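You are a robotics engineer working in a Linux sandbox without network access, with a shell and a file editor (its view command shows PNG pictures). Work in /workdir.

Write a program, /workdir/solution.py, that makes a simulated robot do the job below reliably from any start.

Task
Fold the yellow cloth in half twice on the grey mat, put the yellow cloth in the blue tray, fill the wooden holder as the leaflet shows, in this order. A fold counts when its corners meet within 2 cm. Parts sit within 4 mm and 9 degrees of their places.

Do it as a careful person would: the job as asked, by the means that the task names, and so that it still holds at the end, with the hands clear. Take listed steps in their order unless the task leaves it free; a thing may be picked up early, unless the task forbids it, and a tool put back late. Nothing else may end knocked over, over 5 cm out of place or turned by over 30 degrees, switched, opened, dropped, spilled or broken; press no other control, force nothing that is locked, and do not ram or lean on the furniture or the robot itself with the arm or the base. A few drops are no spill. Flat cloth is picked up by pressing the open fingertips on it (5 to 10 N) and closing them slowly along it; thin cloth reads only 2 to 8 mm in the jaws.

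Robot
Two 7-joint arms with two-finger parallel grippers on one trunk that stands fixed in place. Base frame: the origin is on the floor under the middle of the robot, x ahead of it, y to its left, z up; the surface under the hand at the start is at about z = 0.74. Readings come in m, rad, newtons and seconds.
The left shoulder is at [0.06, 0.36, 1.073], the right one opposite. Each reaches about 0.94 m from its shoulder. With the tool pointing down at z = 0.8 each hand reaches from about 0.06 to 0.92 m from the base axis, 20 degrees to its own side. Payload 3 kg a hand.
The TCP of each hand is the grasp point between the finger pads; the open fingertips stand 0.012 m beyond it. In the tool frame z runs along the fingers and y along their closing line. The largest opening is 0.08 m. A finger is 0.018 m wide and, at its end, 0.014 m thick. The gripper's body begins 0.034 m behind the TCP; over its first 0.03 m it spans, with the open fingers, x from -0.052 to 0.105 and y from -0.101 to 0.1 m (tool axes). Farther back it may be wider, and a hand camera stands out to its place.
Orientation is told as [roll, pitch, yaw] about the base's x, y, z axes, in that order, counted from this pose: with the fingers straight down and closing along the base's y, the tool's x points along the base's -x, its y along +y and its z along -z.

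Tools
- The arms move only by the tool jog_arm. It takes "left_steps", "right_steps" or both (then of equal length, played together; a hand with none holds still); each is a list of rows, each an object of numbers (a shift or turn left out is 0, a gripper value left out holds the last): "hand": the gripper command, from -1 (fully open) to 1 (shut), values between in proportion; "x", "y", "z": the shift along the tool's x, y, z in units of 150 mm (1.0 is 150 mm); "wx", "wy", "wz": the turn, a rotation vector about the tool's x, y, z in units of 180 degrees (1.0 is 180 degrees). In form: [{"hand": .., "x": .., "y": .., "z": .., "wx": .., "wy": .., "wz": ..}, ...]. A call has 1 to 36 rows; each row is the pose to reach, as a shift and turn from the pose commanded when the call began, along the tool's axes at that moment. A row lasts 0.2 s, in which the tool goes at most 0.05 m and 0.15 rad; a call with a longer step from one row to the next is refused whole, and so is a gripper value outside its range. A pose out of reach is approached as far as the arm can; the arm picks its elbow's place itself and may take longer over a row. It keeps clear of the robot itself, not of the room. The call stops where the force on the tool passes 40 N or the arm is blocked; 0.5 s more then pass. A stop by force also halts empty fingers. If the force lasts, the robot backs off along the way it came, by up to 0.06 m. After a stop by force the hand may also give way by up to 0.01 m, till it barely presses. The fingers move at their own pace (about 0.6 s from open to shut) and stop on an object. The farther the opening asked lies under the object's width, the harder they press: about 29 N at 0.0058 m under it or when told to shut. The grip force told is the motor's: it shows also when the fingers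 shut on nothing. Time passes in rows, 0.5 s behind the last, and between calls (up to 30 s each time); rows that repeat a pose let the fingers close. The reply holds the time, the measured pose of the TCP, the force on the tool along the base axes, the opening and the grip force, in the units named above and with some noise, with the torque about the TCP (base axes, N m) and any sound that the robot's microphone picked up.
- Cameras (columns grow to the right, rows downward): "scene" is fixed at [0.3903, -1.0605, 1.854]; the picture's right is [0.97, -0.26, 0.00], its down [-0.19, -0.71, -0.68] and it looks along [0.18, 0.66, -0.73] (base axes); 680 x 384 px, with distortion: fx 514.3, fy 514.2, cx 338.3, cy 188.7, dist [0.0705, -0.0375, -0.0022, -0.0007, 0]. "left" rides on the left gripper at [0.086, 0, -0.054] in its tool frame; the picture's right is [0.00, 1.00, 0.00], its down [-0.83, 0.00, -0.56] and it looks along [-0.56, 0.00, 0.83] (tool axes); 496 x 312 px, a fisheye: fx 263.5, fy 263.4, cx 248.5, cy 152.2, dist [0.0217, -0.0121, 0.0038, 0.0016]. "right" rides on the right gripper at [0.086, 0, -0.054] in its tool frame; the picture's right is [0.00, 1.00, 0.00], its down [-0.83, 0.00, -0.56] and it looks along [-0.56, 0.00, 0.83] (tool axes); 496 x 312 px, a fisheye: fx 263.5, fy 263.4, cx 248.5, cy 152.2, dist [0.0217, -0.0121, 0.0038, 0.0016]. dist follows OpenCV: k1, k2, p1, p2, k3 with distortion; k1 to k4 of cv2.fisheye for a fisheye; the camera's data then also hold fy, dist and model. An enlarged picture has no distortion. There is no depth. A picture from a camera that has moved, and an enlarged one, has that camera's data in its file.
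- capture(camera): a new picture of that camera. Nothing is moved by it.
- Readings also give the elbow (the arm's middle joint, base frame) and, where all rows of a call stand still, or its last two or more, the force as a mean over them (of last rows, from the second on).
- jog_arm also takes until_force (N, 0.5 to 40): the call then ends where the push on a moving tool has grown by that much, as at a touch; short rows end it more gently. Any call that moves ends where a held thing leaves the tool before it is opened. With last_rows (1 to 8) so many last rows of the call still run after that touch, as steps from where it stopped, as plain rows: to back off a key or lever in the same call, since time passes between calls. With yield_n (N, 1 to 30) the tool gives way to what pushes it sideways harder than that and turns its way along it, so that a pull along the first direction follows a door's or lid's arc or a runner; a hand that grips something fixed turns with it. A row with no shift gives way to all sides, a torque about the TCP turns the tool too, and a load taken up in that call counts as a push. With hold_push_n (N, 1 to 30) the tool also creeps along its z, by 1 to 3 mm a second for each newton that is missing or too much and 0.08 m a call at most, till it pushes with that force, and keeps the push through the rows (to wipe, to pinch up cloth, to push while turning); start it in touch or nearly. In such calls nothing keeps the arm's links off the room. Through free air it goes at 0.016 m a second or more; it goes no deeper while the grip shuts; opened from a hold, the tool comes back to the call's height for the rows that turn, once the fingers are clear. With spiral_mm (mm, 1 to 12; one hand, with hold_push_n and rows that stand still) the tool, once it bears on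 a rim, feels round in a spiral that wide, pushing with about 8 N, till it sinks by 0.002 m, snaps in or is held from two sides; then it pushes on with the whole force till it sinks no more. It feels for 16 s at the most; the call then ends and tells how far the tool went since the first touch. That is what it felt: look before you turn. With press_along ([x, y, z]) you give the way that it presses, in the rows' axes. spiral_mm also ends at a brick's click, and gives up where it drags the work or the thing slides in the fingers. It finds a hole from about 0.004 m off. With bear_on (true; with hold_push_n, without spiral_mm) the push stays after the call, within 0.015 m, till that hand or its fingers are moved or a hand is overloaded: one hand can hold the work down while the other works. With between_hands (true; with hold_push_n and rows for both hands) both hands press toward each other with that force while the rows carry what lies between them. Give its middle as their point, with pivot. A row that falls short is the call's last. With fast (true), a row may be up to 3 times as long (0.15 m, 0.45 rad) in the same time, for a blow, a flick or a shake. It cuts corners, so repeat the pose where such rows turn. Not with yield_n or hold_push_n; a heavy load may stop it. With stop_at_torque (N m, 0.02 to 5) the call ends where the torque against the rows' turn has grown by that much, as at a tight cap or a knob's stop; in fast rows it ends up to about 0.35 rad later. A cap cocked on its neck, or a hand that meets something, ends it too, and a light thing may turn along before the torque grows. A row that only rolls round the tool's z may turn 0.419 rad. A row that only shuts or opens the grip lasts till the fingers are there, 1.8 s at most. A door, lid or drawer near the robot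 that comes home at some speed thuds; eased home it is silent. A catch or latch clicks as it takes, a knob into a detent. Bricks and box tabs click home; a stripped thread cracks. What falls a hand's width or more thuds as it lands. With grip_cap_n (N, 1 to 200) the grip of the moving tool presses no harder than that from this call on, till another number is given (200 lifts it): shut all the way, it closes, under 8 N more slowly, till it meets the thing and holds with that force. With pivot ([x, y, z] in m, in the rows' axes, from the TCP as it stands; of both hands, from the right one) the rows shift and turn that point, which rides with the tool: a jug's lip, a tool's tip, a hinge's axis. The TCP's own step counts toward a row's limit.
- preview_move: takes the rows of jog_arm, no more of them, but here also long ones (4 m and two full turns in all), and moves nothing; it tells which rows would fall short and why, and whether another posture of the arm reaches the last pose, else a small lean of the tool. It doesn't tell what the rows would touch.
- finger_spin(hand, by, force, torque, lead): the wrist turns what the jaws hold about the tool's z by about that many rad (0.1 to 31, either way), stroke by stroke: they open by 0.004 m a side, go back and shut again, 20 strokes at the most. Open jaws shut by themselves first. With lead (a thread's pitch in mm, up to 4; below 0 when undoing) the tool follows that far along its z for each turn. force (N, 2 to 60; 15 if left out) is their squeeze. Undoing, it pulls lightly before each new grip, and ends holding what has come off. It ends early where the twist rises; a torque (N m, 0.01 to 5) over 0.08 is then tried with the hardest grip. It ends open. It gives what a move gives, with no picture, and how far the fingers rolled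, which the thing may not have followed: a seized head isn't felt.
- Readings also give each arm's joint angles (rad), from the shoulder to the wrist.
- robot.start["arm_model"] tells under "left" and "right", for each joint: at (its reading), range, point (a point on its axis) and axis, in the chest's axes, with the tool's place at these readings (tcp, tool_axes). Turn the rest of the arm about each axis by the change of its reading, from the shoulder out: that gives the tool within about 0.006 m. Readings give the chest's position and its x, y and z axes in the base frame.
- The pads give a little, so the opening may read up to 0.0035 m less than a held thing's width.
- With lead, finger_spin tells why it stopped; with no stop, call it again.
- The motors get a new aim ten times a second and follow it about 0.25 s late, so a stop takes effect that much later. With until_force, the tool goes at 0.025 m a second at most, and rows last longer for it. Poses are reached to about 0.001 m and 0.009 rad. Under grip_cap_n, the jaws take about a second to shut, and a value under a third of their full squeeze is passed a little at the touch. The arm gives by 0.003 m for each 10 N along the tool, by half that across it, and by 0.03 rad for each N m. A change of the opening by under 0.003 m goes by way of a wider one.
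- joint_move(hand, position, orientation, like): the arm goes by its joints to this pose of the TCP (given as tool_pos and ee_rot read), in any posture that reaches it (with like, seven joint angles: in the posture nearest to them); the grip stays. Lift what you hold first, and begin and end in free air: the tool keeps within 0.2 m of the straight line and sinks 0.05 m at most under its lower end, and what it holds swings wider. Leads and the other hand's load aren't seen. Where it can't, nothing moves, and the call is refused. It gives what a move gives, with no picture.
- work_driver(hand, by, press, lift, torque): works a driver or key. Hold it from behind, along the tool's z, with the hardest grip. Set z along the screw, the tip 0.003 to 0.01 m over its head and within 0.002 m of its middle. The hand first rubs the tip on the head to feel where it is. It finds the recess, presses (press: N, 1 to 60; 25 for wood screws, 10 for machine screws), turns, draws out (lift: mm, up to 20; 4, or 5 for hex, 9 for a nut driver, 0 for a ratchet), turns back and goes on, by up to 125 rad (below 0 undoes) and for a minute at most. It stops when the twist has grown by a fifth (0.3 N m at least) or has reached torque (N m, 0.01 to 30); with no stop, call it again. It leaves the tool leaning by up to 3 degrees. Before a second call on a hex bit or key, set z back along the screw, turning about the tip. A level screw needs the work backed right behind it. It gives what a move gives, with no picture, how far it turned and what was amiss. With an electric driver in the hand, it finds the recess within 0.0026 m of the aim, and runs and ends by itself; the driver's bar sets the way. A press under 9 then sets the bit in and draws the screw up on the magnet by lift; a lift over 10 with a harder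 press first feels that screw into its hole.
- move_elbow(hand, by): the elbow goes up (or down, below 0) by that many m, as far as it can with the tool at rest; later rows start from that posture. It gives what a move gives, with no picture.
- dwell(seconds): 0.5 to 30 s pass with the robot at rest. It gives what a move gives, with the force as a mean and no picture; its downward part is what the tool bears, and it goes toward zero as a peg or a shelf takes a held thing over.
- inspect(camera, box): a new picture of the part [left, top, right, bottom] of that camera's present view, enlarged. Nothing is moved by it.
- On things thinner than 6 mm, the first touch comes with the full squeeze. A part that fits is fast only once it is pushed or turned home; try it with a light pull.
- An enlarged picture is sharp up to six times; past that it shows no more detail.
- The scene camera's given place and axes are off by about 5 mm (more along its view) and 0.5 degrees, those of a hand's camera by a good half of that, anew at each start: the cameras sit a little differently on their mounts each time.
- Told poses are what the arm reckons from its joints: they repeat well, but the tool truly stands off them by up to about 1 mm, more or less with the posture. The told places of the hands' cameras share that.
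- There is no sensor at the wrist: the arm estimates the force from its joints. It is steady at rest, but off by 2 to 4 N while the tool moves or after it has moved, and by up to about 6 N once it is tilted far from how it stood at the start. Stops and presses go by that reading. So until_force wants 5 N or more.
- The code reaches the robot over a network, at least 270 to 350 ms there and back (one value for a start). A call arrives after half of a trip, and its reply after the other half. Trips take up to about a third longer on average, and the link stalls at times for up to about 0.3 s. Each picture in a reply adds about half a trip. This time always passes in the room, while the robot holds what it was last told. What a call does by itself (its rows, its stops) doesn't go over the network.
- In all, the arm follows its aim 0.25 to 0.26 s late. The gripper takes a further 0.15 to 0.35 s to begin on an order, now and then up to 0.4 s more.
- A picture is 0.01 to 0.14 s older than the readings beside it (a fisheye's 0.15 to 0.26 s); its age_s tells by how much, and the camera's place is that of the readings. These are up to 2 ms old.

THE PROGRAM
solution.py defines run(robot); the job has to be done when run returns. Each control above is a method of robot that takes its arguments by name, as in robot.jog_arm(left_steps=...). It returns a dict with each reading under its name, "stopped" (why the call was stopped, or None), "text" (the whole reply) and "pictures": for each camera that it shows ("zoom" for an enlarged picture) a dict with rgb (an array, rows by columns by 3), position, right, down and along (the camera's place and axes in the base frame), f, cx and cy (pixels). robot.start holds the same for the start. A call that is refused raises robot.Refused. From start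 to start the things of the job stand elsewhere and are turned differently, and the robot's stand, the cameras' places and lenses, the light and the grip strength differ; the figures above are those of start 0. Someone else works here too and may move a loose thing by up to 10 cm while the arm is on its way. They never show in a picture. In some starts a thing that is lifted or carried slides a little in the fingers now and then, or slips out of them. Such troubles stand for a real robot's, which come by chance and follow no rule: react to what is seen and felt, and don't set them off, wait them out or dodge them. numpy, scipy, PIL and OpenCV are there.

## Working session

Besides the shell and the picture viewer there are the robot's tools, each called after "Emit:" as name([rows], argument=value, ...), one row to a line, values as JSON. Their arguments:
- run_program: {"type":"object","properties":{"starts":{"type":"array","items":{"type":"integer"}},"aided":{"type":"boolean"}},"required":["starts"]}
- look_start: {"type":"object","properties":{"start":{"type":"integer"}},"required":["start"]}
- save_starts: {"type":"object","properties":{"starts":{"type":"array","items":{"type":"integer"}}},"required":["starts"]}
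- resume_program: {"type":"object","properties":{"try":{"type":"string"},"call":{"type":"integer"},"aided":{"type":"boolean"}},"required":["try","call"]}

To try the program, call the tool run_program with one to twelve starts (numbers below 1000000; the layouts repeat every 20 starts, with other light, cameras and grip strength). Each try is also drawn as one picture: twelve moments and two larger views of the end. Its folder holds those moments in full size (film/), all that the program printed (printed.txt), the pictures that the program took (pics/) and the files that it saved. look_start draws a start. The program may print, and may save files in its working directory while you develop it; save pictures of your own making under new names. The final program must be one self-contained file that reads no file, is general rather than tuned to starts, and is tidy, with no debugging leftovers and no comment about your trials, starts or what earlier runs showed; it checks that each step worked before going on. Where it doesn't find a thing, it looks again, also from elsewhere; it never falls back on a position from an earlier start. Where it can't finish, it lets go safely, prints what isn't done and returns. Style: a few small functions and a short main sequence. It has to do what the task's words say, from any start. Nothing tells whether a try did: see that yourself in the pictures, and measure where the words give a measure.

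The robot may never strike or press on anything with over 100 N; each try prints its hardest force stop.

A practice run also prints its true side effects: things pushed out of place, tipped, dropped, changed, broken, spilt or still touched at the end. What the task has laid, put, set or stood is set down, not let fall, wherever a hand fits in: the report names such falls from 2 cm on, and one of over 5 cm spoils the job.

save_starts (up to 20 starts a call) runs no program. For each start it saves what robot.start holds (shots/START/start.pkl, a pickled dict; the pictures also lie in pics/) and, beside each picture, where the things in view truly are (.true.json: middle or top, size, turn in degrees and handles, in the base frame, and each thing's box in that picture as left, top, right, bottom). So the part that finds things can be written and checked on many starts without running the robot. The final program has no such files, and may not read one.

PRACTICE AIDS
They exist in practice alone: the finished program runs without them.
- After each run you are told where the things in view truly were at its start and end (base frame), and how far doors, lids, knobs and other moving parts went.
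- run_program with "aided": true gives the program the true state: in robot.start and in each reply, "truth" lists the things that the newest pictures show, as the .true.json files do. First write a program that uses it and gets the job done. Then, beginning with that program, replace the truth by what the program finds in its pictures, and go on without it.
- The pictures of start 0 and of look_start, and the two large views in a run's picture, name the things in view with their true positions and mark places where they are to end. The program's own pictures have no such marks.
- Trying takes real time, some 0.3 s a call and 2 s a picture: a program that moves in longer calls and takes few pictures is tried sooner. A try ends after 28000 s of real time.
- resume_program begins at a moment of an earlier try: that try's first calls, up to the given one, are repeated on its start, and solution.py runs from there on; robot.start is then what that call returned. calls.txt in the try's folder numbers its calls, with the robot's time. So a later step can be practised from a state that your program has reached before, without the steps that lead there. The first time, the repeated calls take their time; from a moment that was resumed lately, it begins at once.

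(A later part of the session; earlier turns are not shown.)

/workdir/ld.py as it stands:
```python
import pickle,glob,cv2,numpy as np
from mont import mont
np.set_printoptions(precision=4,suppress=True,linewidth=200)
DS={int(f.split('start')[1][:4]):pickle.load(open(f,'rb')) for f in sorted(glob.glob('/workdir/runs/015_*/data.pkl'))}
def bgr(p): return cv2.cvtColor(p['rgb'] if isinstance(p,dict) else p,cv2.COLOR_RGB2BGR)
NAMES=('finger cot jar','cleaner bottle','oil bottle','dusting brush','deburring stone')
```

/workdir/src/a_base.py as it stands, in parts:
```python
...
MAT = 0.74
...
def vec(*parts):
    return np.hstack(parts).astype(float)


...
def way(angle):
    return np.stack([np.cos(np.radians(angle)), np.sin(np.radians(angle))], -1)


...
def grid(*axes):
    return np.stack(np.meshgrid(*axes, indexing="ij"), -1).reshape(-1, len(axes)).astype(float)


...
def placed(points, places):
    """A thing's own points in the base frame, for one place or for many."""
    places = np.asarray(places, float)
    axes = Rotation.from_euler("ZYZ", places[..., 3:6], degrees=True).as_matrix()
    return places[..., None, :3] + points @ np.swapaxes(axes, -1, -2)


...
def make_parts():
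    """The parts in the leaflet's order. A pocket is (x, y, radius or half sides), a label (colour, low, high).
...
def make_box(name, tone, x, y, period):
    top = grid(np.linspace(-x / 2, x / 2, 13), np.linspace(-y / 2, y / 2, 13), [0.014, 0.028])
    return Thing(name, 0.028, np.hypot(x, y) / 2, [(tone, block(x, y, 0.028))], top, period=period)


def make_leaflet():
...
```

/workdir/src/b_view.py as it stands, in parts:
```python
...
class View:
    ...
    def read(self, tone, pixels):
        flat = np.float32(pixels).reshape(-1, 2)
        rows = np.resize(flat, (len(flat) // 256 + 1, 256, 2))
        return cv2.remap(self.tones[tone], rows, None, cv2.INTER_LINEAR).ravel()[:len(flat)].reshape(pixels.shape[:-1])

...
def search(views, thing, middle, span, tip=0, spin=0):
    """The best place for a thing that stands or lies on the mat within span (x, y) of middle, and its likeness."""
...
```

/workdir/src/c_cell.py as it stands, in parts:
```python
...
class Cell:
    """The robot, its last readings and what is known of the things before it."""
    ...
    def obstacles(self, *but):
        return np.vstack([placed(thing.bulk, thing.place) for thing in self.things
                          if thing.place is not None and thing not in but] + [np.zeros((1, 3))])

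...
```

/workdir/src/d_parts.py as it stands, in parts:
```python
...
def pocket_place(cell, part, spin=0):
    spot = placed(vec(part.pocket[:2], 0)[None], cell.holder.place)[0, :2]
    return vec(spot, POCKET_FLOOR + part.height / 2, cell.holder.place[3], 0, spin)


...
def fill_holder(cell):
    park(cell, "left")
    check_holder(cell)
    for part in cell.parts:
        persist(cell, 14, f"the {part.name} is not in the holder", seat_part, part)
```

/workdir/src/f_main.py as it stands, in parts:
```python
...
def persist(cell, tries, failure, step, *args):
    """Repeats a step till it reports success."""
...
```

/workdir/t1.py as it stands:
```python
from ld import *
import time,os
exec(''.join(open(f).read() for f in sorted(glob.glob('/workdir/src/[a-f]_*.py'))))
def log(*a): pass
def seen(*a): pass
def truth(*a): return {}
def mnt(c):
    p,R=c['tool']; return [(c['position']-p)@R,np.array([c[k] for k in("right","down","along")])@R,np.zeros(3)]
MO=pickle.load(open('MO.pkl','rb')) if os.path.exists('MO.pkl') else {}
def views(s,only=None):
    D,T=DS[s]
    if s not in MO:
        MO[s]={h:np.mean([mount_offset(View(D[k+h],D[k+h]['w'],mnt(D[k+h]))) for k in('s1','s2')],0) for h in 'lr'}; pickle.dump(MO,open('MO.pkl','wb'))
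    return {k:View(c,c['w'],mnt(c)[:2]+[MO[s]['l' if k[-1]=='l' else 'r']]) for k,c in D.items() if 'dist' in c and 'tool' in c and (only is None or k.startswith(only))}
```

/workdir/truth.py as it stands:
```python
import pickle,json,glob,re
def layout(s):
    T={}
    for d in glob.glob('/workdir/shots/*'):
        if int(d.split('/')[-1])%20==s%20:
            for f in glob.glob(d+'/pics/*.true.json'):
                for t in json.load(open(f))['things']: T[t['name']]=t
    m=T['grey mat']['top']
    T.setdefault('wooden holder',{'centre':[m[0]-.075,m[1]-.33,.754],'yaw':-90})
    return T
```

```bash
cd /workdir && grep -B8 -A4 "passed its limit" runs/059_start2494/log.txt | cut -c1-260; awk '$1>160 && $1<186' runs/059_start2494/joints.txt | cut -c1-260; for s in 2492 2493 2494 2495 2497 2499 2500 2501 2502 2503; do echo == $s; sed -n '/SEATED finger/,/SEATED deburr/p' runs/059_start$s/log.txt | grep "plan deb\|over rim\|lowered\|SPIRAL\|in hand\|seen wood" | cut -c1-200; done
```

```text
[143 v14] pull 0.242 [ 2.4 -0.8] [0.002, 0.0029]
[144 v14] pull 0.247 [ 1.9 -0.7] [0.002, 0.0029]
[146 v14] pull 0.252 [0.1 0.3] [0.002, 0.0029]
[147 v14] pull 0.257 [-1.8  3.1] [0.002, 0.0029]
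[147 v14] span 0.25202104157284977 | 547,179,71 537,-74,89 569,-93,336 569,197,342 top 356 open 0.1 d 250 254 380
[158 v16] drawn -0.01650000000000007 | 459,188,1 481,-100,10 618,-90,161 619,195,166 top 180 open 0.56 d 204 230 361
[172 v17] LOOK [0.276 0.297] 0.0774 | 459,188,1 481,-100,10 721,-92,5 691,191,12 top 17 open 0.89 d 232 240 383
[172 v17] STEP sweep
[182 v17] STOP stopped in row 9 (left hand): the force on the tool passed its limit at 40 N (the readings {} [([0.531, 0.73, 0.169, 1.869, -0.213, 0.564, -0.817], [0.485, 0.716, 0.162, 1.937, -0.223, 0.508, -0.85], [0.5412, 0.0446, 0.7653], [0.5438, 0.0112, 0.
[182 v17] swept 0.3 [0.3, 2.8, 5.0]
[189 v18] seen oil bottle [ 0.5452 -0.374   0.787   0.      0.      0.    ] 0.02 err [ 2.2 -4. ]
[189 v18] LOOK [0.277 0.297] 0.0774 | 458,187,1 481,-100,10 721,-92,5 690,190,12 top 17 open 0.89 d 232 240 383
[189 v18] STEP fold_once
161.6 166.4 [] l [0.7038, 0.1806, 0.808] [-0.265, 0.829, 0.585, 1.721, -0.518, 0.738, -1.026] [0.2, 1.2, -1.9] r [0.7037, -0.0714, 0.8079] [0.316, 0.812, 0.11, 1.571, 0.0, 0.731, -1.18] [2.1, -0.4, -0.2] 
166.4 171.6 [] l [0.4994, 0.0559, 1.0205] [-0.127, 0.175, 0.717, 2.002, 0.038, 1.223, 0.579] [2.0, 0.9, 1.0] r [0.5495, -0.2459, 1.0196] [0.152, -0.073, 0.075, 2.295, 0.016, 0.92, -1.353] [2.2, 0.1, -0.2] 
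171.6 176.6 [] l [0.5308, 0.1694, 0.7673] [-0.155, 0.562, 0.457, 2.297, -0.641, 0.403, -0.648] [1.1, 1.2, 1.4] r [0.5414, 0.0451, 0.7656] [0.531, 0.73, 0.169, 1.868, -0.213, 0.564, -0.817] [2.8, -1.5, 1.0] 
176.6 178.7 ['until_force'] l [0.5312, 0.1698, 0.7543] [-0.131, 0.593, 0.426, 2.283, -0.665, 0.382, -0.628] [2.2, 1.3, 2.7] r [0.5413, 0.0447, 0.7652] [0.531, 0.73, 0.169, 1.869, -0.213, 0.564, -0.817] [2.1, -1.2, 1.0] stopped in row 6 (left hand): the force o
178.7 179.8 [] l [0.531, 0.1697, 0.7542] [-0.131, 0.593, 0.426, 2.281, -0.665, 0.386, -0.628] [2.1, 2.1, 3.6] r [0.5412, 0.0446, 0.7653] [0.531, 0.73, 0.169, 1.869, -0.213, 0.564, -0.817] [2.0, -1.5, 0.7] 
179.8 182.4 [] l [0.5305, 0.169, 0.7537] [-0.129, 0.593, 0.426, 2.283, -0.667, 0.384, -0.627] [0.3, 2.8, 5.0] r [0.5438, 0.0112, 0.7537] [0.485, 0.716, 0.162, 1.937, -0.223, 0.508, -0.85] [1.5, -0.5, 0.6] stopped in row 9 (left hand): the force on the tool pas
182.4 184.1 [] l [0.5307, 0.1699, 0.8116] [-0.237, 0.447, 0.56, 2.339, -0.529, 0.473, -0.728] [0.8, 2.5, -1.5] r [0.5438, 0.0119, 0.8111] [0.457, 0.588, 0.197, 1.976, -0.197, 0.599, -0.867] [1.0, -0.4, 0.0] 
184.1 188.9 [] l [0.5311, 0.0438, 1.0201] [-0.14, 0.311, 0.754, 1.862, -0.063, 1.269, 0.641] [2.1, 1.4, -0.1] r [0.5501, -0.2553, 1.0207] [0.136, -0.079, 0.073, 2.3, 0.009, 0.92, -1.367] [1.7, -1.4, 0.1] 
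== 2492
[676 v85] plan deburring stone 9.34 [ 0.    12.     0.063] [ 0.7257 -0.349   0.7835  0.2532  0.      0.    ] [ 0.5486 -0.3812  0.803   0.9874 11.9982  0.2068  0.043 ] [ 0.7257 -0.349   0.809   0.2532 
[690 v87] in hand [-0.0007 -0.0009  0.7845] 0.58 0.63 width 0.0248 true [-0.0022  0.0011  0.0001] 1
[690 v87] seen wooden holder [ 0.7574 -0.3364  0.754  -1.2507  0.      0.    ] 0.72 err [ 2.4 -1.4]
[695 v87] over rim [ 0.      0.0005 -0.0001 -0.197   0.0017  0.0713  0.    ] [-0.0026  0.0017  0.0255]
[696 v87] lowered [-0.0002  0.0009  0.0222 -0.197  -0.1129  0.0745  0.    ] [0.4, -1.4, 3.0] {'centre': [0.724, -0.346, 0.805], 'yaw': -92.0, 'tilt': 1, 'foot_top_z': [0.768, 0.843]}
[714 v87] SPIRAL [-0.0038 -0.0019  0.0211  0.8027  0.5184 -0.0051  0.    ] None rst touch: [-0.0039, -0.0026, -0.0009] chest position: [0.0001, 0.0002, 1.0729] chest axes: [[1.0, 0.0, 0.0], [0.0, 1.0,
[716 v88] in hand [-0.0011 -0.0048 10.3723] 0.17 0.57 width 0.0248 true [-0.0044  0.0011  0.0008] 6
[719 v89] in hand [-0.0013 -0.002  -0.2648] 0.52 0.62 width 0.0248 true [-0.0003  0.0019 -0.0041] 5
[733 v90] plan deburring stone 9.85 [ 0.    12.     0.071] [ 0.7266 -0.3477  0.7835 -1.2507  0.      0.    ] [ 0.6264 -0.3318  0.811  -0.5196 11.9995 -0.1088  0.043 ] [ 0.7266 -0.3477  0.817  -1.2507 
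[747 v92] in hand [-0.0017 -0.0014 -0.485 ] 0.64 0.7 width 0.0254 true [-0.0019  0.0007 -0.0006] 0
[747 v92] seen wooden holder [ 0.7572 -0.3365  0.754  -1.0195  0.      0.    ] 0.72 err [ 2.2 -1.5]
[752 v92] over rim [-0.0001  0.0006  0.     -0.1652  0.0616  0.1899  0.    ] [-0.0024  0.002   0.0265]
[753 v92] lowered [-0.0003 -0.0004  0.022  -0.1772  0.0588  0.0745  0.    ] [1.3, -0.9, 2.0] {'centre': [0.724, -0.347, 0.806], 'yaw': -86.0, 'tilt': 2, 'foot_top_z': [0.768, 0.843]}
[771 v92] SPIRAL [-0.0024 -0.0017  0.0206  0.1665  0.8623  0.1322  0.    ] None ouch: [-0.0027, -0.0015, -0.0011] chest position: [-0.0, 0.0002, 1.0729] chest axes: [[1.0, 0.0, 0.0001], [0.0, 1.0, -0.
[774 v93] in hand [-0.     -0.0022  3.7687] 0.41 0.59 width 0.0248 true [-0.0026  0.0008  0.0012] 3
[776 v94] in hand [-0.0017  0.     -2.8639] 0.63 0.69 width 0.0248 true [-0.0013  0.0006 -0.0018] 2
[790 v95] plan deburring stone 9.71 [ 0.    12.     0.071] [ 0.7264 -0.348   0.7835 -1.0195  0.      0.    ] [ 0.6219 -0.3324  0.811  -0.2365 11.9999 -0.0495  0.043 ] [ 0.7264 -0.348   0.817  -1.0195 
[803 v97] in hand [-0.0008 -0.0012  0.0005] 0.54 0.61 width 0.0254 true [-0.0029  0.0012  0.0005] 1
[803 v97] seen wooden holder [ 0.7564 -0.3363  0.754  -0.3013  0.      0.    ] 0.73 err [ 1.4 -1.3]
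[808 v97] over rim [-0.0002 -0.0004  0.0005  0.0699  0.0567  0.0142  0.    ] [-0.0029  0.0011  0.0265]
[809 v97] lowered [-0.0002 -0.0005  0.022   0.0579  0.0563 -0.1012  0.    ] [0.1, -2.1, 2.4] {'centre': [0.723, -0.347, 0.806], 'yaw': -85.0, 'tilt': 1, 'foot_top_z': [0.768, 0.843]}
[819 v97] SPIRAL [ 0.0036 -0.0027 -0.0003  0.2536 -0.23    0.7312  0.    ] stopped in row 3 (right hand): it sank and bears again, or is held from two sides; the commanded pose is now the measured one
== 2493
[597 v87] plan deburring stone 10.38 [180.    -12.      0.067] [ 0.7755 -0.2975  0.7835  0.1737  0.      0.    ] [  0.6706  -0.2241   0.807  181.1271  11.9977   0.236    0.043 ] [  0.7755  -0.2975   0
[616 v89] in hand [-0.     -0.0002 -0.1821] 0.66 0.65 width 0.0245 true [-0.0013  0.0003 -0.0005] 0
[616 v89] seen wooden holder [ 0.8054 -0.2864  0.754   0.0042  0.      0.    ] 0.74 err [ 0.4 -1.4]
[620 v89] over rim [-0.0005 -0.0002 -0.0001  0.076  -0.0001 -0.1538  0.    ] [0.0001 0.0004 0.0255]
[622 v89] lowered [-0.0001 -0.0001  0.      0.076  -0.0001 -0.1538  0.    ] [2.4, 0.3, 0.2] {'centre': [0.775, -0.298, 0.784], 'yaw': -89.0, 'tilt': 0, 'foot_top_z': [0.746, 0.821]}
== 2494
[553 v77] plan deburring stone 9.17 [ 0.    12.     0.067] [ 0.6754 -0.3464  0.7835  0.11    0.      0.    ] [  0.5109  -0.2649   0.807  -28.2976  10.566   -5.6886   0.043 ] [ 0.6754 -0.3464  0.813   
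[567 v79] in hand [-0.0007 -0.0007 -0.5879] 0.66 0.68 width 0.0249 true [-0.0015 -0.0005  0.001 ] 1
[567 v79] seen wooden holder [ 0.7059 -0.3343  0.754  -0.0835  0.      0.    ] 0.73 err [0.9 0.7]
[572 v79] over rim [-0.0007  0.0002 -0.0007 -0.1933 -0.3443  0.0717  0.    ] [-0.0024  0.0003  0.0255]
[573 v79] lowered [ 0.0004 -0.0002  0.0215 -0.0787 -0.1152  0.096   0.    ] [0.7, -1.4, 2.9] {'centre': [0.674, -0.347, 0.805], 'yaw': -88.0, 'tilt': 1, 'foot_top_z': [0.768, 0.843]}
[579 v79] SPIRAL [ 0.0033  0.0008 -0.0002 -0.0264 -0.627  -0.5184  0.    ] stopped in row 3 (right hand): it sank and bears again, or is held from two sides; the commanded pose is now the measured one
== 2495
[599 v82] plan deburring stone 8.89 [ 0.    12.     0.067] [ 0.7236 -0.2985  0.7835  0.0105  0.      0.    ] [  0.6079  -0.4041   0.807  -28.2976  10.566   -5.6886   0.043 ] [ 0.7236 -0.2985  0.813   
[613 v84] in hand [-0.0009 -0.0009 -0.875 ] 0.64 0.66 width 0.0247 true [-0.0008  0.0002 -0.0001] 0
[613 v84] seen wooden holder [ 0.7548 -0.285   0.754   0.3463  0.      0.    ] 0.75 err [-0.2  0. ]
[618 v84] over rim [-0.0002  0.     -0.0007  0.3209 -0.2906  0.3477  0.    ] [-0.0003  0.0002  0.0255]
[619 v84] lowered [ 0.0001  0.0001  0.022   0.3213 -0.176   0.3489  0.    ] [-2.0, 0.6, 0.8] {'centre': [0.724, -0.297, 0.805], 'yaw': -90.0, 'tilt': 0, 'foot_top_z': [0.768, 0.843]}
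[632 v84] SPIRAL [ 0.0043 -0.0025 -0.0003  0.2315 -0.4109  1.1189  0.    ] stopped in row 3 (right hand): it sank and bears again, or is held from two sides; the commanded pose is now the measured one
== 2497
[592 v78] plan deburring stone 9.41 [180.     12.      0.067] [  0.674   -0.3482   0.7835   0.3471   0.     180.    ] [  0.6315  -0.5188   0.807  151.7024 -10.566    5.6886   0.043 ] [ 0.674  -0.3482 
[616 v80] in hand [-0.0013 -0.0004 -0.141 ] 0.63 0.67 width 0.0247 true [-0.0024 -0.0003  0.0003] 0
[616 v80] seen wooden holder [ 0.7055 -0.3356  0.754  -0.2541  0.      0.    ] 0.74 err [ 0.5 -0.6]
[620 v80] over rim [ 0.0004 -0.0003  0.0005  0.1557  0.4009 -0.0786  0.    ] [-0.0019 -0.0006  0.0265]
[622 v80] lowered [ 0.0004 -0.0002  0.0219  0.1556  0.2863 -0.0792  0.    ] [-1.1, -0.2, 0.3] {'centre': [0.673, -0.348, 0.806], 'yaw': -90.0, 'tilt': 0, 'foot_top_z': [0.768, 0.843]}
[628 v80] SPIRAL [ 0.0024 -0.0002 -0.0002  0.1492 -0.1145 -0.1389  0.    ] stopped in row 3 (right hand): it sank and bears again, or is held from two sides; the commanded pose is now the measured one
== 2499
[530 v78] plan deburring stone 10.92 [  0.    -12.      0.071] [  0.7232  -0.2464   0.7835  -0.071    0.     180.    ] [  0.6179  -0.2267   0.811    7.3791 -11.9006  -1.5412   0.043 ] [  0.7232  -0.24
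[549 v80] in hand [0.     0.001  1.1183] 0.51 0.61 width 0.0246 true [ 0.0013 -0.0007  0.0004] 0
[549 v80] seen wooden holder [ 0.7546 -0.2332  0.754   0.1307  0.      0.    ] 0.73 err [-0.4  1.8]
[553 v80] over rim [ 0.0008  0.0003  0.0003 -0.2855 -0.3456 -0.2848  0.    ] [0.0018 0.0003 0.0265]
[554 v80] lowered [ 0.0008  0.0003  0.0221 -0.2861 -0.2311 -0.2851  0.    ] [1.4, -0.9, 0.7] {'centre': [0.726, -0.245, 0.806], 'yaw': 89.0, 'tilt': 0, 'foot_top_z': [0.768, 0.843]}
[561 v80] SPIRAL [ 0.0013 -0.0022  0.0001 -0.075   0.1715  0.0412  0.    ] stopped in row 3 (right hand): it sank and bears again, or is held from two sides; the commanded pose is now the measured one
== 2500
[692 v93] plan deburring stone 9.59 [  0.    -12.      0.067] [  0.6739  -0.2963   0.7835  -0.0187   0.     180.    ] [  0.5486  -0.414    0.807  -29.2576 -10.4692   5.8648   0.043 ] [  0.6739  -0.296
[712 v95] in hand [-0.     -0.0009 -1.1051] 0.51 0.67 width 0.0246 true [ 0.0002 -0.0002  0.0004] 0
[712 v95] seen wooden holder [ 0.7038 -0.2853  0.754  -0.2754  0.      0.    ] 0.8 err [-1.2 -0.3]
[716 v95] over rim [-0.0005  0.     -0.0003  0.4197  0.0583  0.0882  0.    ] [-0.0012  0.0012  0.0255]
[718 v95] lowered [-0.      0.0002  0.0217  0.3051  0.0581  0.0641  0.    ] [-1.0, 1.2, -1.3] {'centre': [0.672, -0.296, 0.806], 'yaw': 90.0, 'tilt': 0, 'foot_top_z': [0.768, 0.843]}
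[735 v95] SPIRAL [-0.0003 -0.0039  0.0201  0.0341  0.8637  0.735   0.    ] None .0004, -0.0044, -0.0014] chest position: [-0.0, 0.0001, 1.0731] chest axes: [[1.0, 0.0, 0.0], [0.0, 1.0, -0.0002], [0.0,
[738 v96] in hand [ 0.0003 -0.0023 -2.8129] 0.15 0.65 width 0.0246 true [-0.0008  0.0005  0.0024] 2
[738 v96] seen wooden holder [ 0.7032 -0.2858  0.754   0.067   0.      0.    ] 0.81 err [-1.8  0.2]
[742 v96] over rim [-0.0003  0.0005 -0.0002  0.1134 -0.115   0.3623  0.    ] [-0.0017  0.0019  0.0275]
[744 v96] lowered [-0.0002  0.0006  0.0201  0.1014 -0.1148  0.2469  0.    ] [-1.0, -0.7, -0.9] {'centre': [0.671, -0.296, 0.806], 'yaw': 90.0, 'tilt': 2, 'foot_top_z': [0.768, 0.843]}
[761 v96] SPIRAL [-0.0061 -0.0025  0.0186 -0.2322  0.1709 -0.1622  0.    ] None -0.003, -0.0013] chest position: [-0.0001, -0.0, 1.0731] chest axes: [[1.0, 0.0, 0.0001], [0.0, 1.0, -0.0001], [-0.0001,
[764 v97] in hand [ 0.0004 -0.0038  0.494 ] 0.36 0.65 width 0.0246 true [0.0008 0.0002 0.0037] 2
[764 v97] seen wooden holder [ 0.7032 -0.286   0.754   0.0465  0.      0.    ] 0.81 err [-0.8  0. ]
[768 v97] over rim [ 0.0008 -0.0007  0.0003 -0.2628  0.171  -0.1124  0.    ] [ 0.0003 -0.      0.0295]
[771 v97] lowered [ 0.0002  0.0002 -0.0034 -0.2112 -0.0582 -0.1571  0.    ] [-0.2, 0.4, 2.1] {'centre': [0.673, -0.297, 0.784], 'yaw': 90.0, 'tilt': 2, 'foot_top_z': [0.746, 0.821]}
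== 2501
[601 v83] plan deburring stone 9.2 [ 0.    12.     0.067] [ 0.7251 -0.2972  0.7835  0.149   0.      0.    ] [ 0.5916 -0.4417  0.807   0.6053 11.9993  0.1268  0.043 ] [ 0.7251 -0.2972  0.813   0.149  1
[616 v85] in hand [-0.0006 -0.0009  0.1599] 0.68 0.69 width 0.0246 true [-0.0013  0.0007  0.    ] 0
[616 v85] seen wooden holder [ 0.7556 -0.2856  0.754  -0.729   0.      0.    ] 0.74 err [ 0.6 -0.6]
[620 v85] over rim [ 0.0003 -0.001   0.0002 -0.3612  0.0589  0.0368  0.    ] [-0.001  -0.0008  0.0265]
[621 v85] lowered [-0.0002 -0.0005  0.0219 -0.3612  0.0589  0.0368  0.    ] [-0.3, -0.1, -0.5] {'centre': [0.724, -0.297, 0.806], 'yaw': -90.0, 'tilt': 0, 'foot_top_z': [0.768, 0.843]}
[627 v85] SPIRAL [ 0.0015  0.001  -0.0002 -0.3395 -0.3477 -0.291   0.    ] stopped in row 3 (right hand): it sank and bears again, or is held from two sides; the commanded pose is now the measured one
== 2502
[582 v87] plan deburring stone 8.84 [ 0.    12.     0.067] [ 0.8237 -0.247   0.7835  0.4776  0.      0.    ] [ 0.7692 -0.4574  0.807  30.3361 10.3569  6.0609  0.043 ] [ 0.8237 -0.247   0.813   0.4776 
[603 v90] plan deburring stone 8.84 [ 0.    12.     0.067] [ 0.8237 -0.247   0.7835  0.4776  0.      0.    ] [ 0.7691 -0.4614  0.807  27.516  10.6426  5.544   0.043 ] [ 0.8237 -0.247   0.813   0.4776 
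[617 v92] in hand [-0.0006 -0.001  -0.8694] 0.61 0.69 width 0.0246 true [-0.0008 -0.0008 -0.0003] 0
[617 v92] seen wooden holder [ 0.8557 -0.235   0.754   0.5492  0.      0.    ] 0.73 err [ 0.7 -0. ]
[621 v92] over rim [-0.0002  0.0003  0.0003  0.1982 -0.0597  0.1534  0.    ] [-0.0003 -0.0007  0.0265]
[624 v92] lowered [ 0.0002 -0.      0.      0.1982 -0.0597  0.1534  0.    ] [0.4, 0.7, 1.4] {'centre': [0.825, -0.248, 0.784], 'yaw': -89.0, 'tilt': 0, 'foot_top_z': [0.746, 0.821]}
== 2503
[609 v80] plan deburring stone 9.65 [  0.    -12.      0.067] [  0.7728  -0.2959   0.7835   0.359    0.     180.    ] [  0.5944  -0.3436   0.807  -28.2976 -10.566    5.6886   0.043 ] [  0.7728  -0.295
[629 v82] in hand [ 0.     -0.0004 -0.3188] 0.65 0.69 width 0.0247 true [ 0.0023  0.0008 -0.0005] 0
[629 v82] seen wooden holder [ 0.8026 -0.2859  0.754  -0.076   0.      0.    ] 0.78 err [-2.4 -0.9]
[634 v82] over rim [-0.0001 -0.0002 -0.0001  0.02   -0.1717  0.2301  0.    ] [-0.0001 -0.0002  0.0255]
[636 v82] lowered [-0.     -0.0006  0.0219  0.0761 -0.1717  0.1287  0.    ] [-1.0, 0.8, 1.3] {'centre': [0.773, -0.298, 0.805], 'yaw': 90.0, 'tilt': 0, 'foot_top_z': [0.768, 0.843]}
[642 v82] SPIRAL [ 0.0013  0.0016 -0.      0.1215 -0.1714  0.0251  0.    ] stopped in row 3 (right hand): it sank and bears again, or is held from two sides; the commanded pose is now the measured one
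```

```bash
cd /workdir && cat t7.py; ls shots | head -30; nproc; ls shots/$(ls shots | head -1) shots/$(ls shots | head -1)/pics
```

```text
exec(open("t1.py").read())
from truth import layout
for s in range(20):
    T=layout(s); c=Cell.__new__(Cell); m=T['grey mat']['top']; c.front=m[0]-.353; c.right_end=m[1]-.64
    c.parts=make_parts(); c.holder=make_box("wooden holder","wood",.11,.19,360); c.tray=make_box("t","blue",.213,.213,90); c.leaflet=make_leaflet(); c.things=c.parts+[c.holder,c.tray,c.leaflet]
    for p in c.parts: p.place=vec(T[p.name]['centre'],T[p.name]['yaw']+90,0,0)
    c.holder.place=vec(T['wooden holder']['centre'],0,0,0); c.tray.place=vec(T['cloth tray']['top'][:2],.754,T['cloth tray']['yaw'],0,0)
    c.cloth=np.array(T['yellow cloth']['own_corners'])[:,:2]; out=[]
    park=lambda *a:0; locate=lambda *a:0; pick=lambda *a:1
    def set_down(cell,part,hold,goal):
        part.place=vec(goal[:3],goal[3]+goal[5],0,0); out.append((part.name[:3],np.round(goal[:2],2).tolist(),round(float(cKDTree(cell.obstacles(part)[:,:2]).query(goal[:2])[0]-part.radius),3)))
    t=time.time()
    try: clear_lane(c)
    except Trouble as e: out.append(e)
    print(s,round(c.lane,3),out,round(time.time()-t,1))
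0
1
10
11
110
12
13
130
14
15
150
16
17
170
18
19
190
2
20
21
210
22
23
230
24
25
26
27
28
3
2
shots/0:
pics
start.pkl

shots/0/pics:
000_left.json
000_left.png
000_left.true.json
000_right.json
000_right.png
000_right.true.json
000_scene.json
000_scene.png
000_scene.true.json
```

```bash
cd /workdir && cat truth.py; cat t1.py | head -20; cat > plansim.py <<'EOF'
"""plansim.py from to : offline planning with random displacements and topples"""
import sys,time,glob
exec("".join(open(f).read() for f in sorted(glob.glob((sys.argv[3] if sys.argv[3:] else 'src')+'/[a-f]_*.py'))))
log=seen=lambda *a:0
truth=lambda *a:{}
from truth import layout
class R:
    class Refused(Exception): pass
def free_place(c,p,rng,lying):
    for _ in range(200):
        q=p.place.copy(); q[:2]+=rng.uniform(.03,.1)*way(rng.uniform(0,360)); q[3]+=rng.uniform(-20,20)
        if lying: q[2:]=MAT+(.006 if p.period else p.radius),rng.uniform(0,360),90,0
        elif p in c.parts: q[2]=MAT+p.height/2;q[4]=0
        b=placed(p.bulk,q)
        if b[:,0].min()>c.front+.01 and b[:,1].min()>c.right_end+.01 and cKDTree(np.vstack([c.obstacles(p)[:,:2],c.cloth])).query(b[:,:2])[0].min()>.008: return q
    return p.place
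for n in range(int(sys.argv[1]),int(sys.argv[2])):
    s=n%20; rng=np.random.default_rng(n)
    T=layout(s); c=Cell.__new__(Cell); m=T['grey mat']['top']; c.front=m[0]-.353; c.right_end=m[1]-.64; c.robot=R
    c.parts=make_parts(); c.holder=make_box("wooden holder","wood",.11,.19,360); c.tray=make_box("t","blue",.213,.213,90); c.leaflet=make_leaflet(); c.things=c.parts+[c.holder,c.tray,c.leaflet]
    for p in c.parts: p.place=vec(T[p.name]['centre'],T[p.name]['yaw']+90,0,0)
    c.holder.place=vec(T['wooden holder']['centre'],0,0,0); c.tray.place=vec(T['cloth tray']['top'][:2],.754,T['cloth tray']['yaw'],0,0)
    if 'leaflet' in T: c.leaflet.place=vec(T['leaflet']['centre'],T['leaflet']['yaw']+90,0,0)
    c.cloth=cv2.convexHull(np.float32(T['yellow cloth']['own_corners'])[:,:2].copy())[:,0].astype(float); out=[]
    park=check_holder=free_hands=lambda *a:0
    def locate(cell,p,r):
        if not p.label and not p.period and not p.place[4]: p.place[3]=0
    ev={'move':1,'drop':2}
    def pick(cell,p,g):
        if ev['move'] and rng.random()<.25: ev['move']-=1; p.place=free_place(c,p,rng,bool(p.place[4])); out.append('~'+p.name[:3]); return None
        if ev['drop'] and rng.random()<.2: ev['drop']-=1; p.place=free_place(c,p,rng,True); out.append('_'+p.name[:3]); return None
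        return 1
    def set_down(cell,part,hold,goal):
        part.place=goal.copy() if goal[4] else vec(goal[:3],goal[3]+goal[5],0,0); out.append(part.name[:3]+'/'*bool(goal[4]))
    def insert(cell,part,hold,spin): out.append(part.name[:3].upper())
    def is_seated(cell,part): part.place=pocket_place(cell,part); part.seated=True; return True
    t=time.time(); print_=print; print=lambda *a:out.append('!')
    try:
        persist(c,14,"lane",clear_lane); out.append('|'); c.cloth=grid([-.1,.1],[0])+c.tray.place[:2]; fill_holder(c)
    except Trouble as e: out.append('FAIL '+str(e)+' '+str([np.round(p.place-vec(c.front,c.right_end,0,0,0,0),3)[[0,1,3,4]].tolist() for p in c.parts if not p.seated]))
    print=print_
    print(n,' '.join(out),round(time.time()-t),flush=True)
EOF
cp -r src src_old; (OMP_NUM_THREADS=1 timeout 280 python3 plansim.py 0 40 > ps_a.txt 2>&1 &); OMP_NUM_THREADS=1 timeout 280 python3 plansim.py 40 80 > ps_b.txt 2>&1; cat ps_a.txt ps_b.txt
```

```text
import pickle,json,glob,re
def layout(s):
    T={}
    for d in glob.glob('/workdir/shots/*'):
        if int(d.split('/')[-1])%20==s%20:
            for f in glob.glob(d+'/pics/*.true.json'):
                for t in json.load(open(f))['things']: T[t['name']]=t
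    m=T['grey mat']['top']
    T.setdefault('wooden holder',{'centre':[m[0]-.075,m[1]-.33,.754],'yaw':-90})
    return T
from ld import *
import time,os
exec(''.join(open(f).read() for f in sorted(glob.glob('/workdir/src/[a-f]_*.py'))))
def log(*a): pass
def seen(*a): pass
def truth(*a): return {}
def mnt(c):
    p,R=c['tool']; return [(c['position']-p)@R,np.array([c[k] for k in("right","down","along")])@R,np.zeros(3)]
MO=pickle.load(open('MO.pkl','rb')) if os.path.exists('MO.pkl') else {}
def views(s,only=None):
    D,T=DS[s]
    if s not in MO:
        MO[s]={h:np.mean([mount_offset(View(D[k+h],D[k+h]['w'],mnt(D[k+h]))) for k in('s1','s2')],0) for h in 'lr'}; pickle.dump(MO,open('MO.pkl','wb'))
    return {k:View(c,c['w'],mnt(c)[:2]+[MO[s]['l' if k[-1]=='l' else 'r']]) for k,c in D.items() if 'dist' in c and 'tool' in c and (only is None or k.startswith(only))}
0 cle ~deb deb | OIL CLE FIN DEB _dus dus DUS 5
1 fin ~oil oil | OIL CLE FIN _deb deb DEB DUS 4
2 cle _deb | OIL _cle dus cle/ cle CLE ~fin FIN deb/ deb DEB DUS 6
3 ~cle _cle cle cle oil deb | OIL CLE FIN DEB DUS 4
4 deb _oil oil oil | OIL CLE FIN ~deb DEB _dus dus DUS 4
5 cle oil ~deb _deb dus deb deb | OIL CLE FIN _deb deb DEB DUS 5
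6 cle fin dus deb | _oil oil/ ~oil _oil oil OIL CLE FIN DEB DUS 5
7 cle | OIL CLE ~fin FIN DEB DUS 2
8 cle deb | OIL CLE ~fin _fin fin/ fin FIN DEB _dus dus DUS 5
9 fin oil | OIL CLE ~fin _fin fin/ fin FIN DEB DUS 5
10 deb | _oil oil/ oil ~oil OIL CLE dus FIN DEB DUS 4
11 ~cle _cle cle cle | OIL CLE FIN _deb deb/ deb DEB DUS 5
12 cle ~oil oil _deb deb deb | OIL _cle dus deb cle/ cle CLE FIN DEB DUS 6
13 cle | OIL ~cle CLE FIN DEB DUS 2
14 fin deb | OIL CLE FIN _deb ~deb deb DEB DUS 3
15 cle _deb deb deb dus | ~oil OIL CLE FIN DEB DUS 5
16 cle | ~oil OIL _cle cle CLE FIN DEB DUS 3
17 _cle cle _cle cle ~cle cle deb oil | OIL CLE FIN DEB DUS 5
18 cle _deb dus _deb ~oil deb oil deb | OIL CLE FIN DEB DUS 6
19 fin | _oil oil OIL ~cle CLE FIN DEB DUS 4
20 cle ~deb _deb oil deb _deb cle deb/ deb deb | OIL CLE FIN DEB DUS 8
21 fin _oil oil ~oil oil | OIL CLE _fin fin/ fin FIN DEB DUS 9
22 _cle deb ~dus cle cle | OIL CLE FIN _deb deb/ deb DEB DUS 5
23 cle ~oil oil deb | OIL CLE FIN DEB _dus dus DUS 6
24 deb oil | OIL _cle _cle cle ~cle CLE FIN DEB DUS 3
25 ~cle _cle cle _cle cle cle oil deb | OIL CLE FIN DEB DUS 5
26 cle ~fin _fin fin fin dus deb | OIL CLE FIN DEB DUS 7
27 cle | ~oil _oil _oil oil/ oil OIL CLE FIN DEB DUS 3
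28 cle _deb deb/ deb _deb deb ~deb deb | OIL CLE FIN DEB DUS 3
29 ~fin fin _oil oil/ oil _oil oil oil | OIL CLE FIN DEB DUS 6
30 ~deb deb | OIL CLE _dus FIN DEB dus DUS 4
31 _cle ~cle cle cle | OIL CLE _fin fin FIN DEB DUS 3
32 ~cle cle oil deb | OIL CLE FIN DEB DUS 3
33 cle | OIL CLE FIN ~deb _deb _deb deb DEB DUS 2
34 ~fin fin deb | OIL CLE FIN DEB DUS 4
35 cle deb ~dus _dus deb _dus dus dus | OIL CLE FIN DEB DUS 6
36 ~cle cle | OIL CLE FIN DEB _dus dus/ dus _dus dus DUS 8
37 cle ~deb deb _oil oil/ _oil oil oil | OIL CLE FIN DEB DUS 4
38 cle deb _dus dus/ dus dus ~oil oil | OIL CLE FIN DEB DUS 5
39 fin | ~oil _oil oil OIL CLE FIN _deb deb DEB DUS 3
40 cle _deb ~deb deb deb | OIL CLE FIN DEB DUS 3
41 fin ~oil oil | OIL CLE FIN DEB DUS 3
42 cle deb | ~oil _oil fin oil OIL CLE _fin fin/ fin FIN DEB DUS 6
43 _cle cle cle oil deb | _oil oil/ oil OIL CLE FIN ~deb DEB DUS 5
44 ~deb _deb deb deb oil | OIL CLE FIN _deb dus deb DEB DUS 6
45 cle oil deb | OIL CLE FIN DEB DUS 4
46 _cle fin cle/ cle _cle cle cle dus deb | ~oil OIL CLE FIN DEB DUS 6
47 cle | _oil _oil oil OIL CLE FIN DEB ~dus DUS 4
48 cle deb | OIL CLE FIN ~deb _deb deb/ deb DEB DUS 3
49 fin oil | _oil oil OIL ~cle CLE FIN DEB DUS 3
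50 deb | OIL ~cle CLE dus _fin _fin fin FIN DEB DUS 4
51 cle | OIL CLE FIN DEB DUS 2
52 cle _oil ~oil oil oil _deb deb/ deb deb | OIL CLE FIN DEB DUS 5
53 ~cle _cle cle cle | OIL CLE FIN _deb deb DEB DUS 3
54 ~fin _fin fin/ fin fin _deb | OIL CLE FIN deb/ deb DEB DUS 7
55 cle ~deb deb dus | _oil oil OIL _cle deb cle CLE FIN DEB DUS 4
56 _cle ~cle cle/ cle _cle cle cle | OIL CLE FIN DEB DUS 4
57 cle deb _oil oil/ ~oil oil oil | OIL CLE FIN _deb deb/ deb DEB DUS 5
58 cle ~deb oil _deb dus deb/ deb deb | OIL _cle dus cle CLE FIN DEB DUS 6
59 fin | ~oil _oil oil _oil oil/ oil OIL CLE FIN DEB DUS 5
60 _cle ~cle cle cle deb | _oil cle dus oil/ oil OIL CLE FIN DEB DUS 7
61 fin oil | OIL CLE ~fin FIN DEB DUS 3
62 cle deb | OIL CLE FIN _deb deb/ deb DEB _dus dus DUS 3
63 cle ~oil oil deb | OIL CLE FIN DEB _dus _dus dus DUS 5
64 deb ~oil | OIL CLE _fin _fin fin dus dus dus dus dus dus dus dus dus dus dus FAIL the finger cot jar is not in the holder [[0.17, 0.12, 30.0, 0.0], [0.15, 0.3, 180.0, 0.0], [0.15, 0.22, 0.0, 0.0]] 21
65 ~cle cle oil deb | _oil oil/ oil OIL CLE FIN DEB DUS 4
66 cle ~fin _fin fin _fin fin fin dus deb | OIL CLE FIN DEB DUS 6
67 _cle deb ~cle deb deb deb deb deb deb deb deb deb deb deb FAIL lane [[0.204, 0.152, 146.0, 0.0], [0.282, 0.611, 294.21, 90.0], [0.062, 0.151, 164.0, 0.0], [0.11, 0.41, 180.0, 0.0], [0.147, 0.331, -33.0, 0.0]] 4
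68 cle deb | OIL ~cle _cle cle CLE _fin fin/ fin FIN DEB DUS 4
69 fin oil | OIL CLE ~fin FIN DEB _dus _dus dus DUS 4
70 deb | OIL CLE ~dus _dus FIN DEB ! ! ! ! ! ! ! ! ! ! ! ! ! ! FAIL the dusting brush is not in the holder [[0.193, 0.272, 84.609, 90.0]] 11
71 cle | OIL ~cle CLE _fin fin/ _fin fin FIN DEB DUS 3
72 _cle _cle cle cle oil deb | OIL CLE FIN ~deb DEB DUS 3
73 cle | OIL ~cle CLE FIN _deb _deb deb/ deb DEB DUS 3
74 fin deb | OIL ~cle _cle cle CLE FIN DEB DUS 4
75 ~cle cle deb dus | OIL CLE _fin fin FIN DEB DUS 4
76 cle | OIL ~cle CLE FIN _deb _deb deb/ deb DEB DUS 4
77 cle ~deb deb _oil oil _oil oil oil | OIL CLE FIN DEB DUS 4
78 cle deb dus oil | OIL CLE FIN DEB _dus dus/ dus DUS 5
79 _fin fin/ ~fin fin fin | OIL CLE _fin fin FIN DEB DUS 4
```

```bash
cd /workdir && python3 - <<'EOF'
import glob,re
for f in sorted(glob.glob('runs/0[2345]*/log.txt')):
    L=open(f).read().split('\n')
    for i,l in enumerate(L):
        if 'TROUBLE' in l and 'slipped' in l:
            name=re.search('TROUBLE the (.*) slipped',l)[1]
            st=[x for x in L[max(0,i-3):i] if 'STOP' in x]
            g=[x for x in L[:i] if 'gripped' in x]
            pos=re.findall(r'\[(-?[\d.]+, -?[\d.]+, [\d.]+)\]',st[-1])[:2] if st else ''
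            nx=[x for x in L[i:i+12] if 'seen '+name in x][:1]
            print(f.split('/')[1],name[:8],g[-1].split()[0] if g else '',st[-1].split()[0] if st else l.split()[0],re.search(r'row \d+',st[-1])[0] if st else '',pos,re.sub(r' +',' ',nx[0].split(name)[1])[:70] if nx else '')
EOF
```

```text
021_start2020 cleaner  [46 [48 row 4 [] 
031_start2123 cleaner  [52 [55 row 9 []  [ 0.5961 -0.0714 0.79 0. 0. ] 0.54 err [0.1 1.6]
036_start2160 cleaner  [46 [48 row 4 []  [ 0.5166 -0.1576 0.79 0. 0. ] 0.55 err [0.6 0.4]
036_start2160 deburrin [69 [71 row 7 []  [ 0.6251 -0.1949 0.746 144.8125 90. ] 0.31 err [ 18.1 -12.9]
036_start2164 deburrin [40 [43 row 11 []  [ 0.7741 -0.1072 0.7775 51.2873 0. ] 0.83 err [1.1 0.8]
036_start2165 cleaner  [46 [50 row 13 []  [ 0.6285 -0.182 0.79 0. 0. ] 0.04 err [-15.5 -16. ]
037_start2186 cleaner  [39 [42 row 7 []  [ 0.6746 -0.1153 0.79 0. 0. ] 0.49 err [-0.4 -0.3]
037_start2190 oil bott [1056 [1057 row 2 []  [ 0.4215 -0.4664 0.787 0. 0. ] 0.66 err [ 0.5 -0.4]
041_start2194 deburrin [54 [63 row 15 []  [ 0.5428 -0.1878 0.7775 -68.2976 0. ] 0.31 err [-23.2 -3.8]
042_start2204 oil bott [395 [397 row 7 []  [ 0.6898 -0.398 0.787 0. 0. 0. ] 0.71 err [ 0.8 -0. ]
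042_start2213 finger c [1071 [1074 row 10 []  [ 0.599 -0.2924 0.769 0. 0. 0. ] 0.68 err [-1. -0.4]
042_start2216 finger c [487 [490 row 8 []  [ 0.6503 -0.4669 0.769 0. 0. 0. ] 0.6 err [0.3 0.1]
042_start2216 finger c [519 [522 row 10 []  [ 0.6421 -0.4799 0.769 0. 0. 0. ] 0.6 err [1.1 1.1]
043_start2249 oil bott [76 [78 row 9 []  [ 0.5808 -0.2001 0.787 0. 0. 0. ] 0.65 err [-1.2 -2.1]
043_start2249 oil bott [119 [122 row 8 []  [ 0.6383 -0.1814 0.7535 18.488 90. 0. ] 0.43 err [-0.7 -1.4]
043_start2249 oil bott [219 [223 row 14 []  [ 0.6322 -0.2823 0.787 0. 0. 0. ] 0.56 err [-1.8 -3.3]
046_start2262 cleaner  [39 [41 row 7 []  [ 0.6631 -0.1581 0.79 0. 0. 0. ] 0.63 err [ 0.1 -1.1]
046_start2267 cleaner  [38 [40 row 10 []  [ 0.8139 -0.1426 0.79 0. 0. 0. ] 0.49 err [-1.1 -1.6]
046_start2267 deburrin [186 [192 row 27 [] 
047_start2286 cleaner  [39 [41 row 8 []  [ 0.6766 -0.1165 0.79 0. 0. 0. ] 0.59 err [ 1.6 -0.5]
047_start2291 cleaner  [40 [42 row 8 []  [ 0.6711 -0.0751 0.79 0. 0. 0. ] 0.54 err [ 0.1 -0.1]
047_start2291 cleaner  [63 [66 row 8 []  [ 0.6663 -0.0723 0.79 0. 0. 0. ] 0.53 err [ 0.3 -0.3]
047_start2298 deburrin [64 [66 row 7 []  [ 0.6263 -0.0703 0.7775 8.2976 0. 0. ] 0.83 err [ 0.3 -1.3]
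047_start2298 oil bott [152 [154 row 4 []  [ 0.6435 -0.1514 0.787 0. 0. 0. ] 0.64 err [ 2.5 -1.4]
048_start2321 deburrin [176 [179 row 10 []  [ 0.4987 -0.2028 0.7458 347.1852 90. 0. ] 0.71 err [-1.3 -2.8]
048_start2340 cleaner  [187 [189 row 7 []  [ 0.5595 -0.2365 0.79 0. 0. 0. ] 0.57 err [-0.5 -2.5]
048_start2342 deburrin [295 [300 row 17 []  [ 0.7966 -0.504 0.7522 298.0588 90. 90. ] 0.69 err [ 2.6 -0. ]
049_start2364 deburrin [35 [38 row 11 []  [ 0.7712 -0.1111 0.7775 54.4672 0. 0. ] 0.83 err [ 0.2 -0.1]
049_start2368 cleaner  [40 [44 row 15 []  [ 0.6898 -0.3922 0.79 0. 0. 0. ] 0.57 err [-0.2 -2.2]
051_start2402 oil bott [440 [443 row 8 ['0.8106, -0.3736, 0.818', '0.8735, -0.3084, 0.8922']  [ 0.8111 -0.3809 0.787 0. 0. 0. ] 0.66 err [ 1.1 -0.9]
051_start2402 finger c [544 [548 row 17 ['0.6787, -0.413, 0.7902', '0.7801, -0.2779, 0.9221']  [ 0.709 -0.3503 0.769 0. 0. 0. ] 0.61 err [ 0. -0.3]
051_start2402 dusting  [653 [656 row 10 ['0.6543, -0.2356, 0.8046', '0.7689, -0.2776, 0.9152']  [ 0.8174 -0.3026 0.787 0. 0. 0. ] 0.09 err [160.4 -3.6]
051_start2416 cleaner  [38 [42 row 14 ['0.5526, -0.1916, 0.8352', '0.5397, -0.376, 0.8589']  [ 0.5384 -0.355 0.79 0. 0. 0. ] 0.48 err [-0.6 -0. ]
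051_start2416 deburrin [158 [160 row 7 ['0.5109, -0.2559, 0.8029', '0.5112, -0.2616, 0.928']  [ 0.5151 -0.2547 0.7775 47.1096 0. 0. ] 0.83 err [0.1 0.3]
051_start2416 deburrin [213 [216 row 12 ['0.5152, -0.2551, 0.803', '0.5302, -0.3402, 0.928']  [ 0.5 -0.2124 0.7522 281.9022 90. 90. ] 0.63 err [-0. -0.4]
052_start2403 deburrin [104 [107 row 8 ['0.5962, -0.1981, 0.8029', '0.5945, -0.3028, 0.8287']  [ 0.5952 -0.2299 0.7775 12.3126 0. 0. ] 0.79 err [ 0.2 -0.9]
052_start2409 deburrin [195 [201 row 29 ['0.6708, -0.3006, 0.8029', '0.5912, -0.3942, 0.8754'] 
056_start2474 finger c [73 [76 row 11 ['0.5065, -0.1339, 0.7653', '0.5061, -0.1323, 0.9253']  [ 0.541 -0.1356 0.769 0. 0. 0. ] 0.6 err [0. 0.4]
059_start2498 cleaner  [38 [40 row 7 ['0.577, -0.0782, 0.835', '0.5782, -0.0832, 0.9591']  [ 0.5794 -0.0794 0.79 0. 0. 0. ] 0.56 err [ 1.4 -0.4]
059_start2502 deburrin [592 [594 row 7 ['0.7692, -0.4562, 0.808', '0.7894, -0.3717, 0.8596']  [ 0.7705 -0.4624 0.7775 27.0972 0. 0. ] 0.83 err [ 1.5 -1.4]
059_start2503 oil bott [74 [78 row 19 ['0.7073, -0.1715, 0.8184', '0.7232, -0.4531, 0.8476'] 
```

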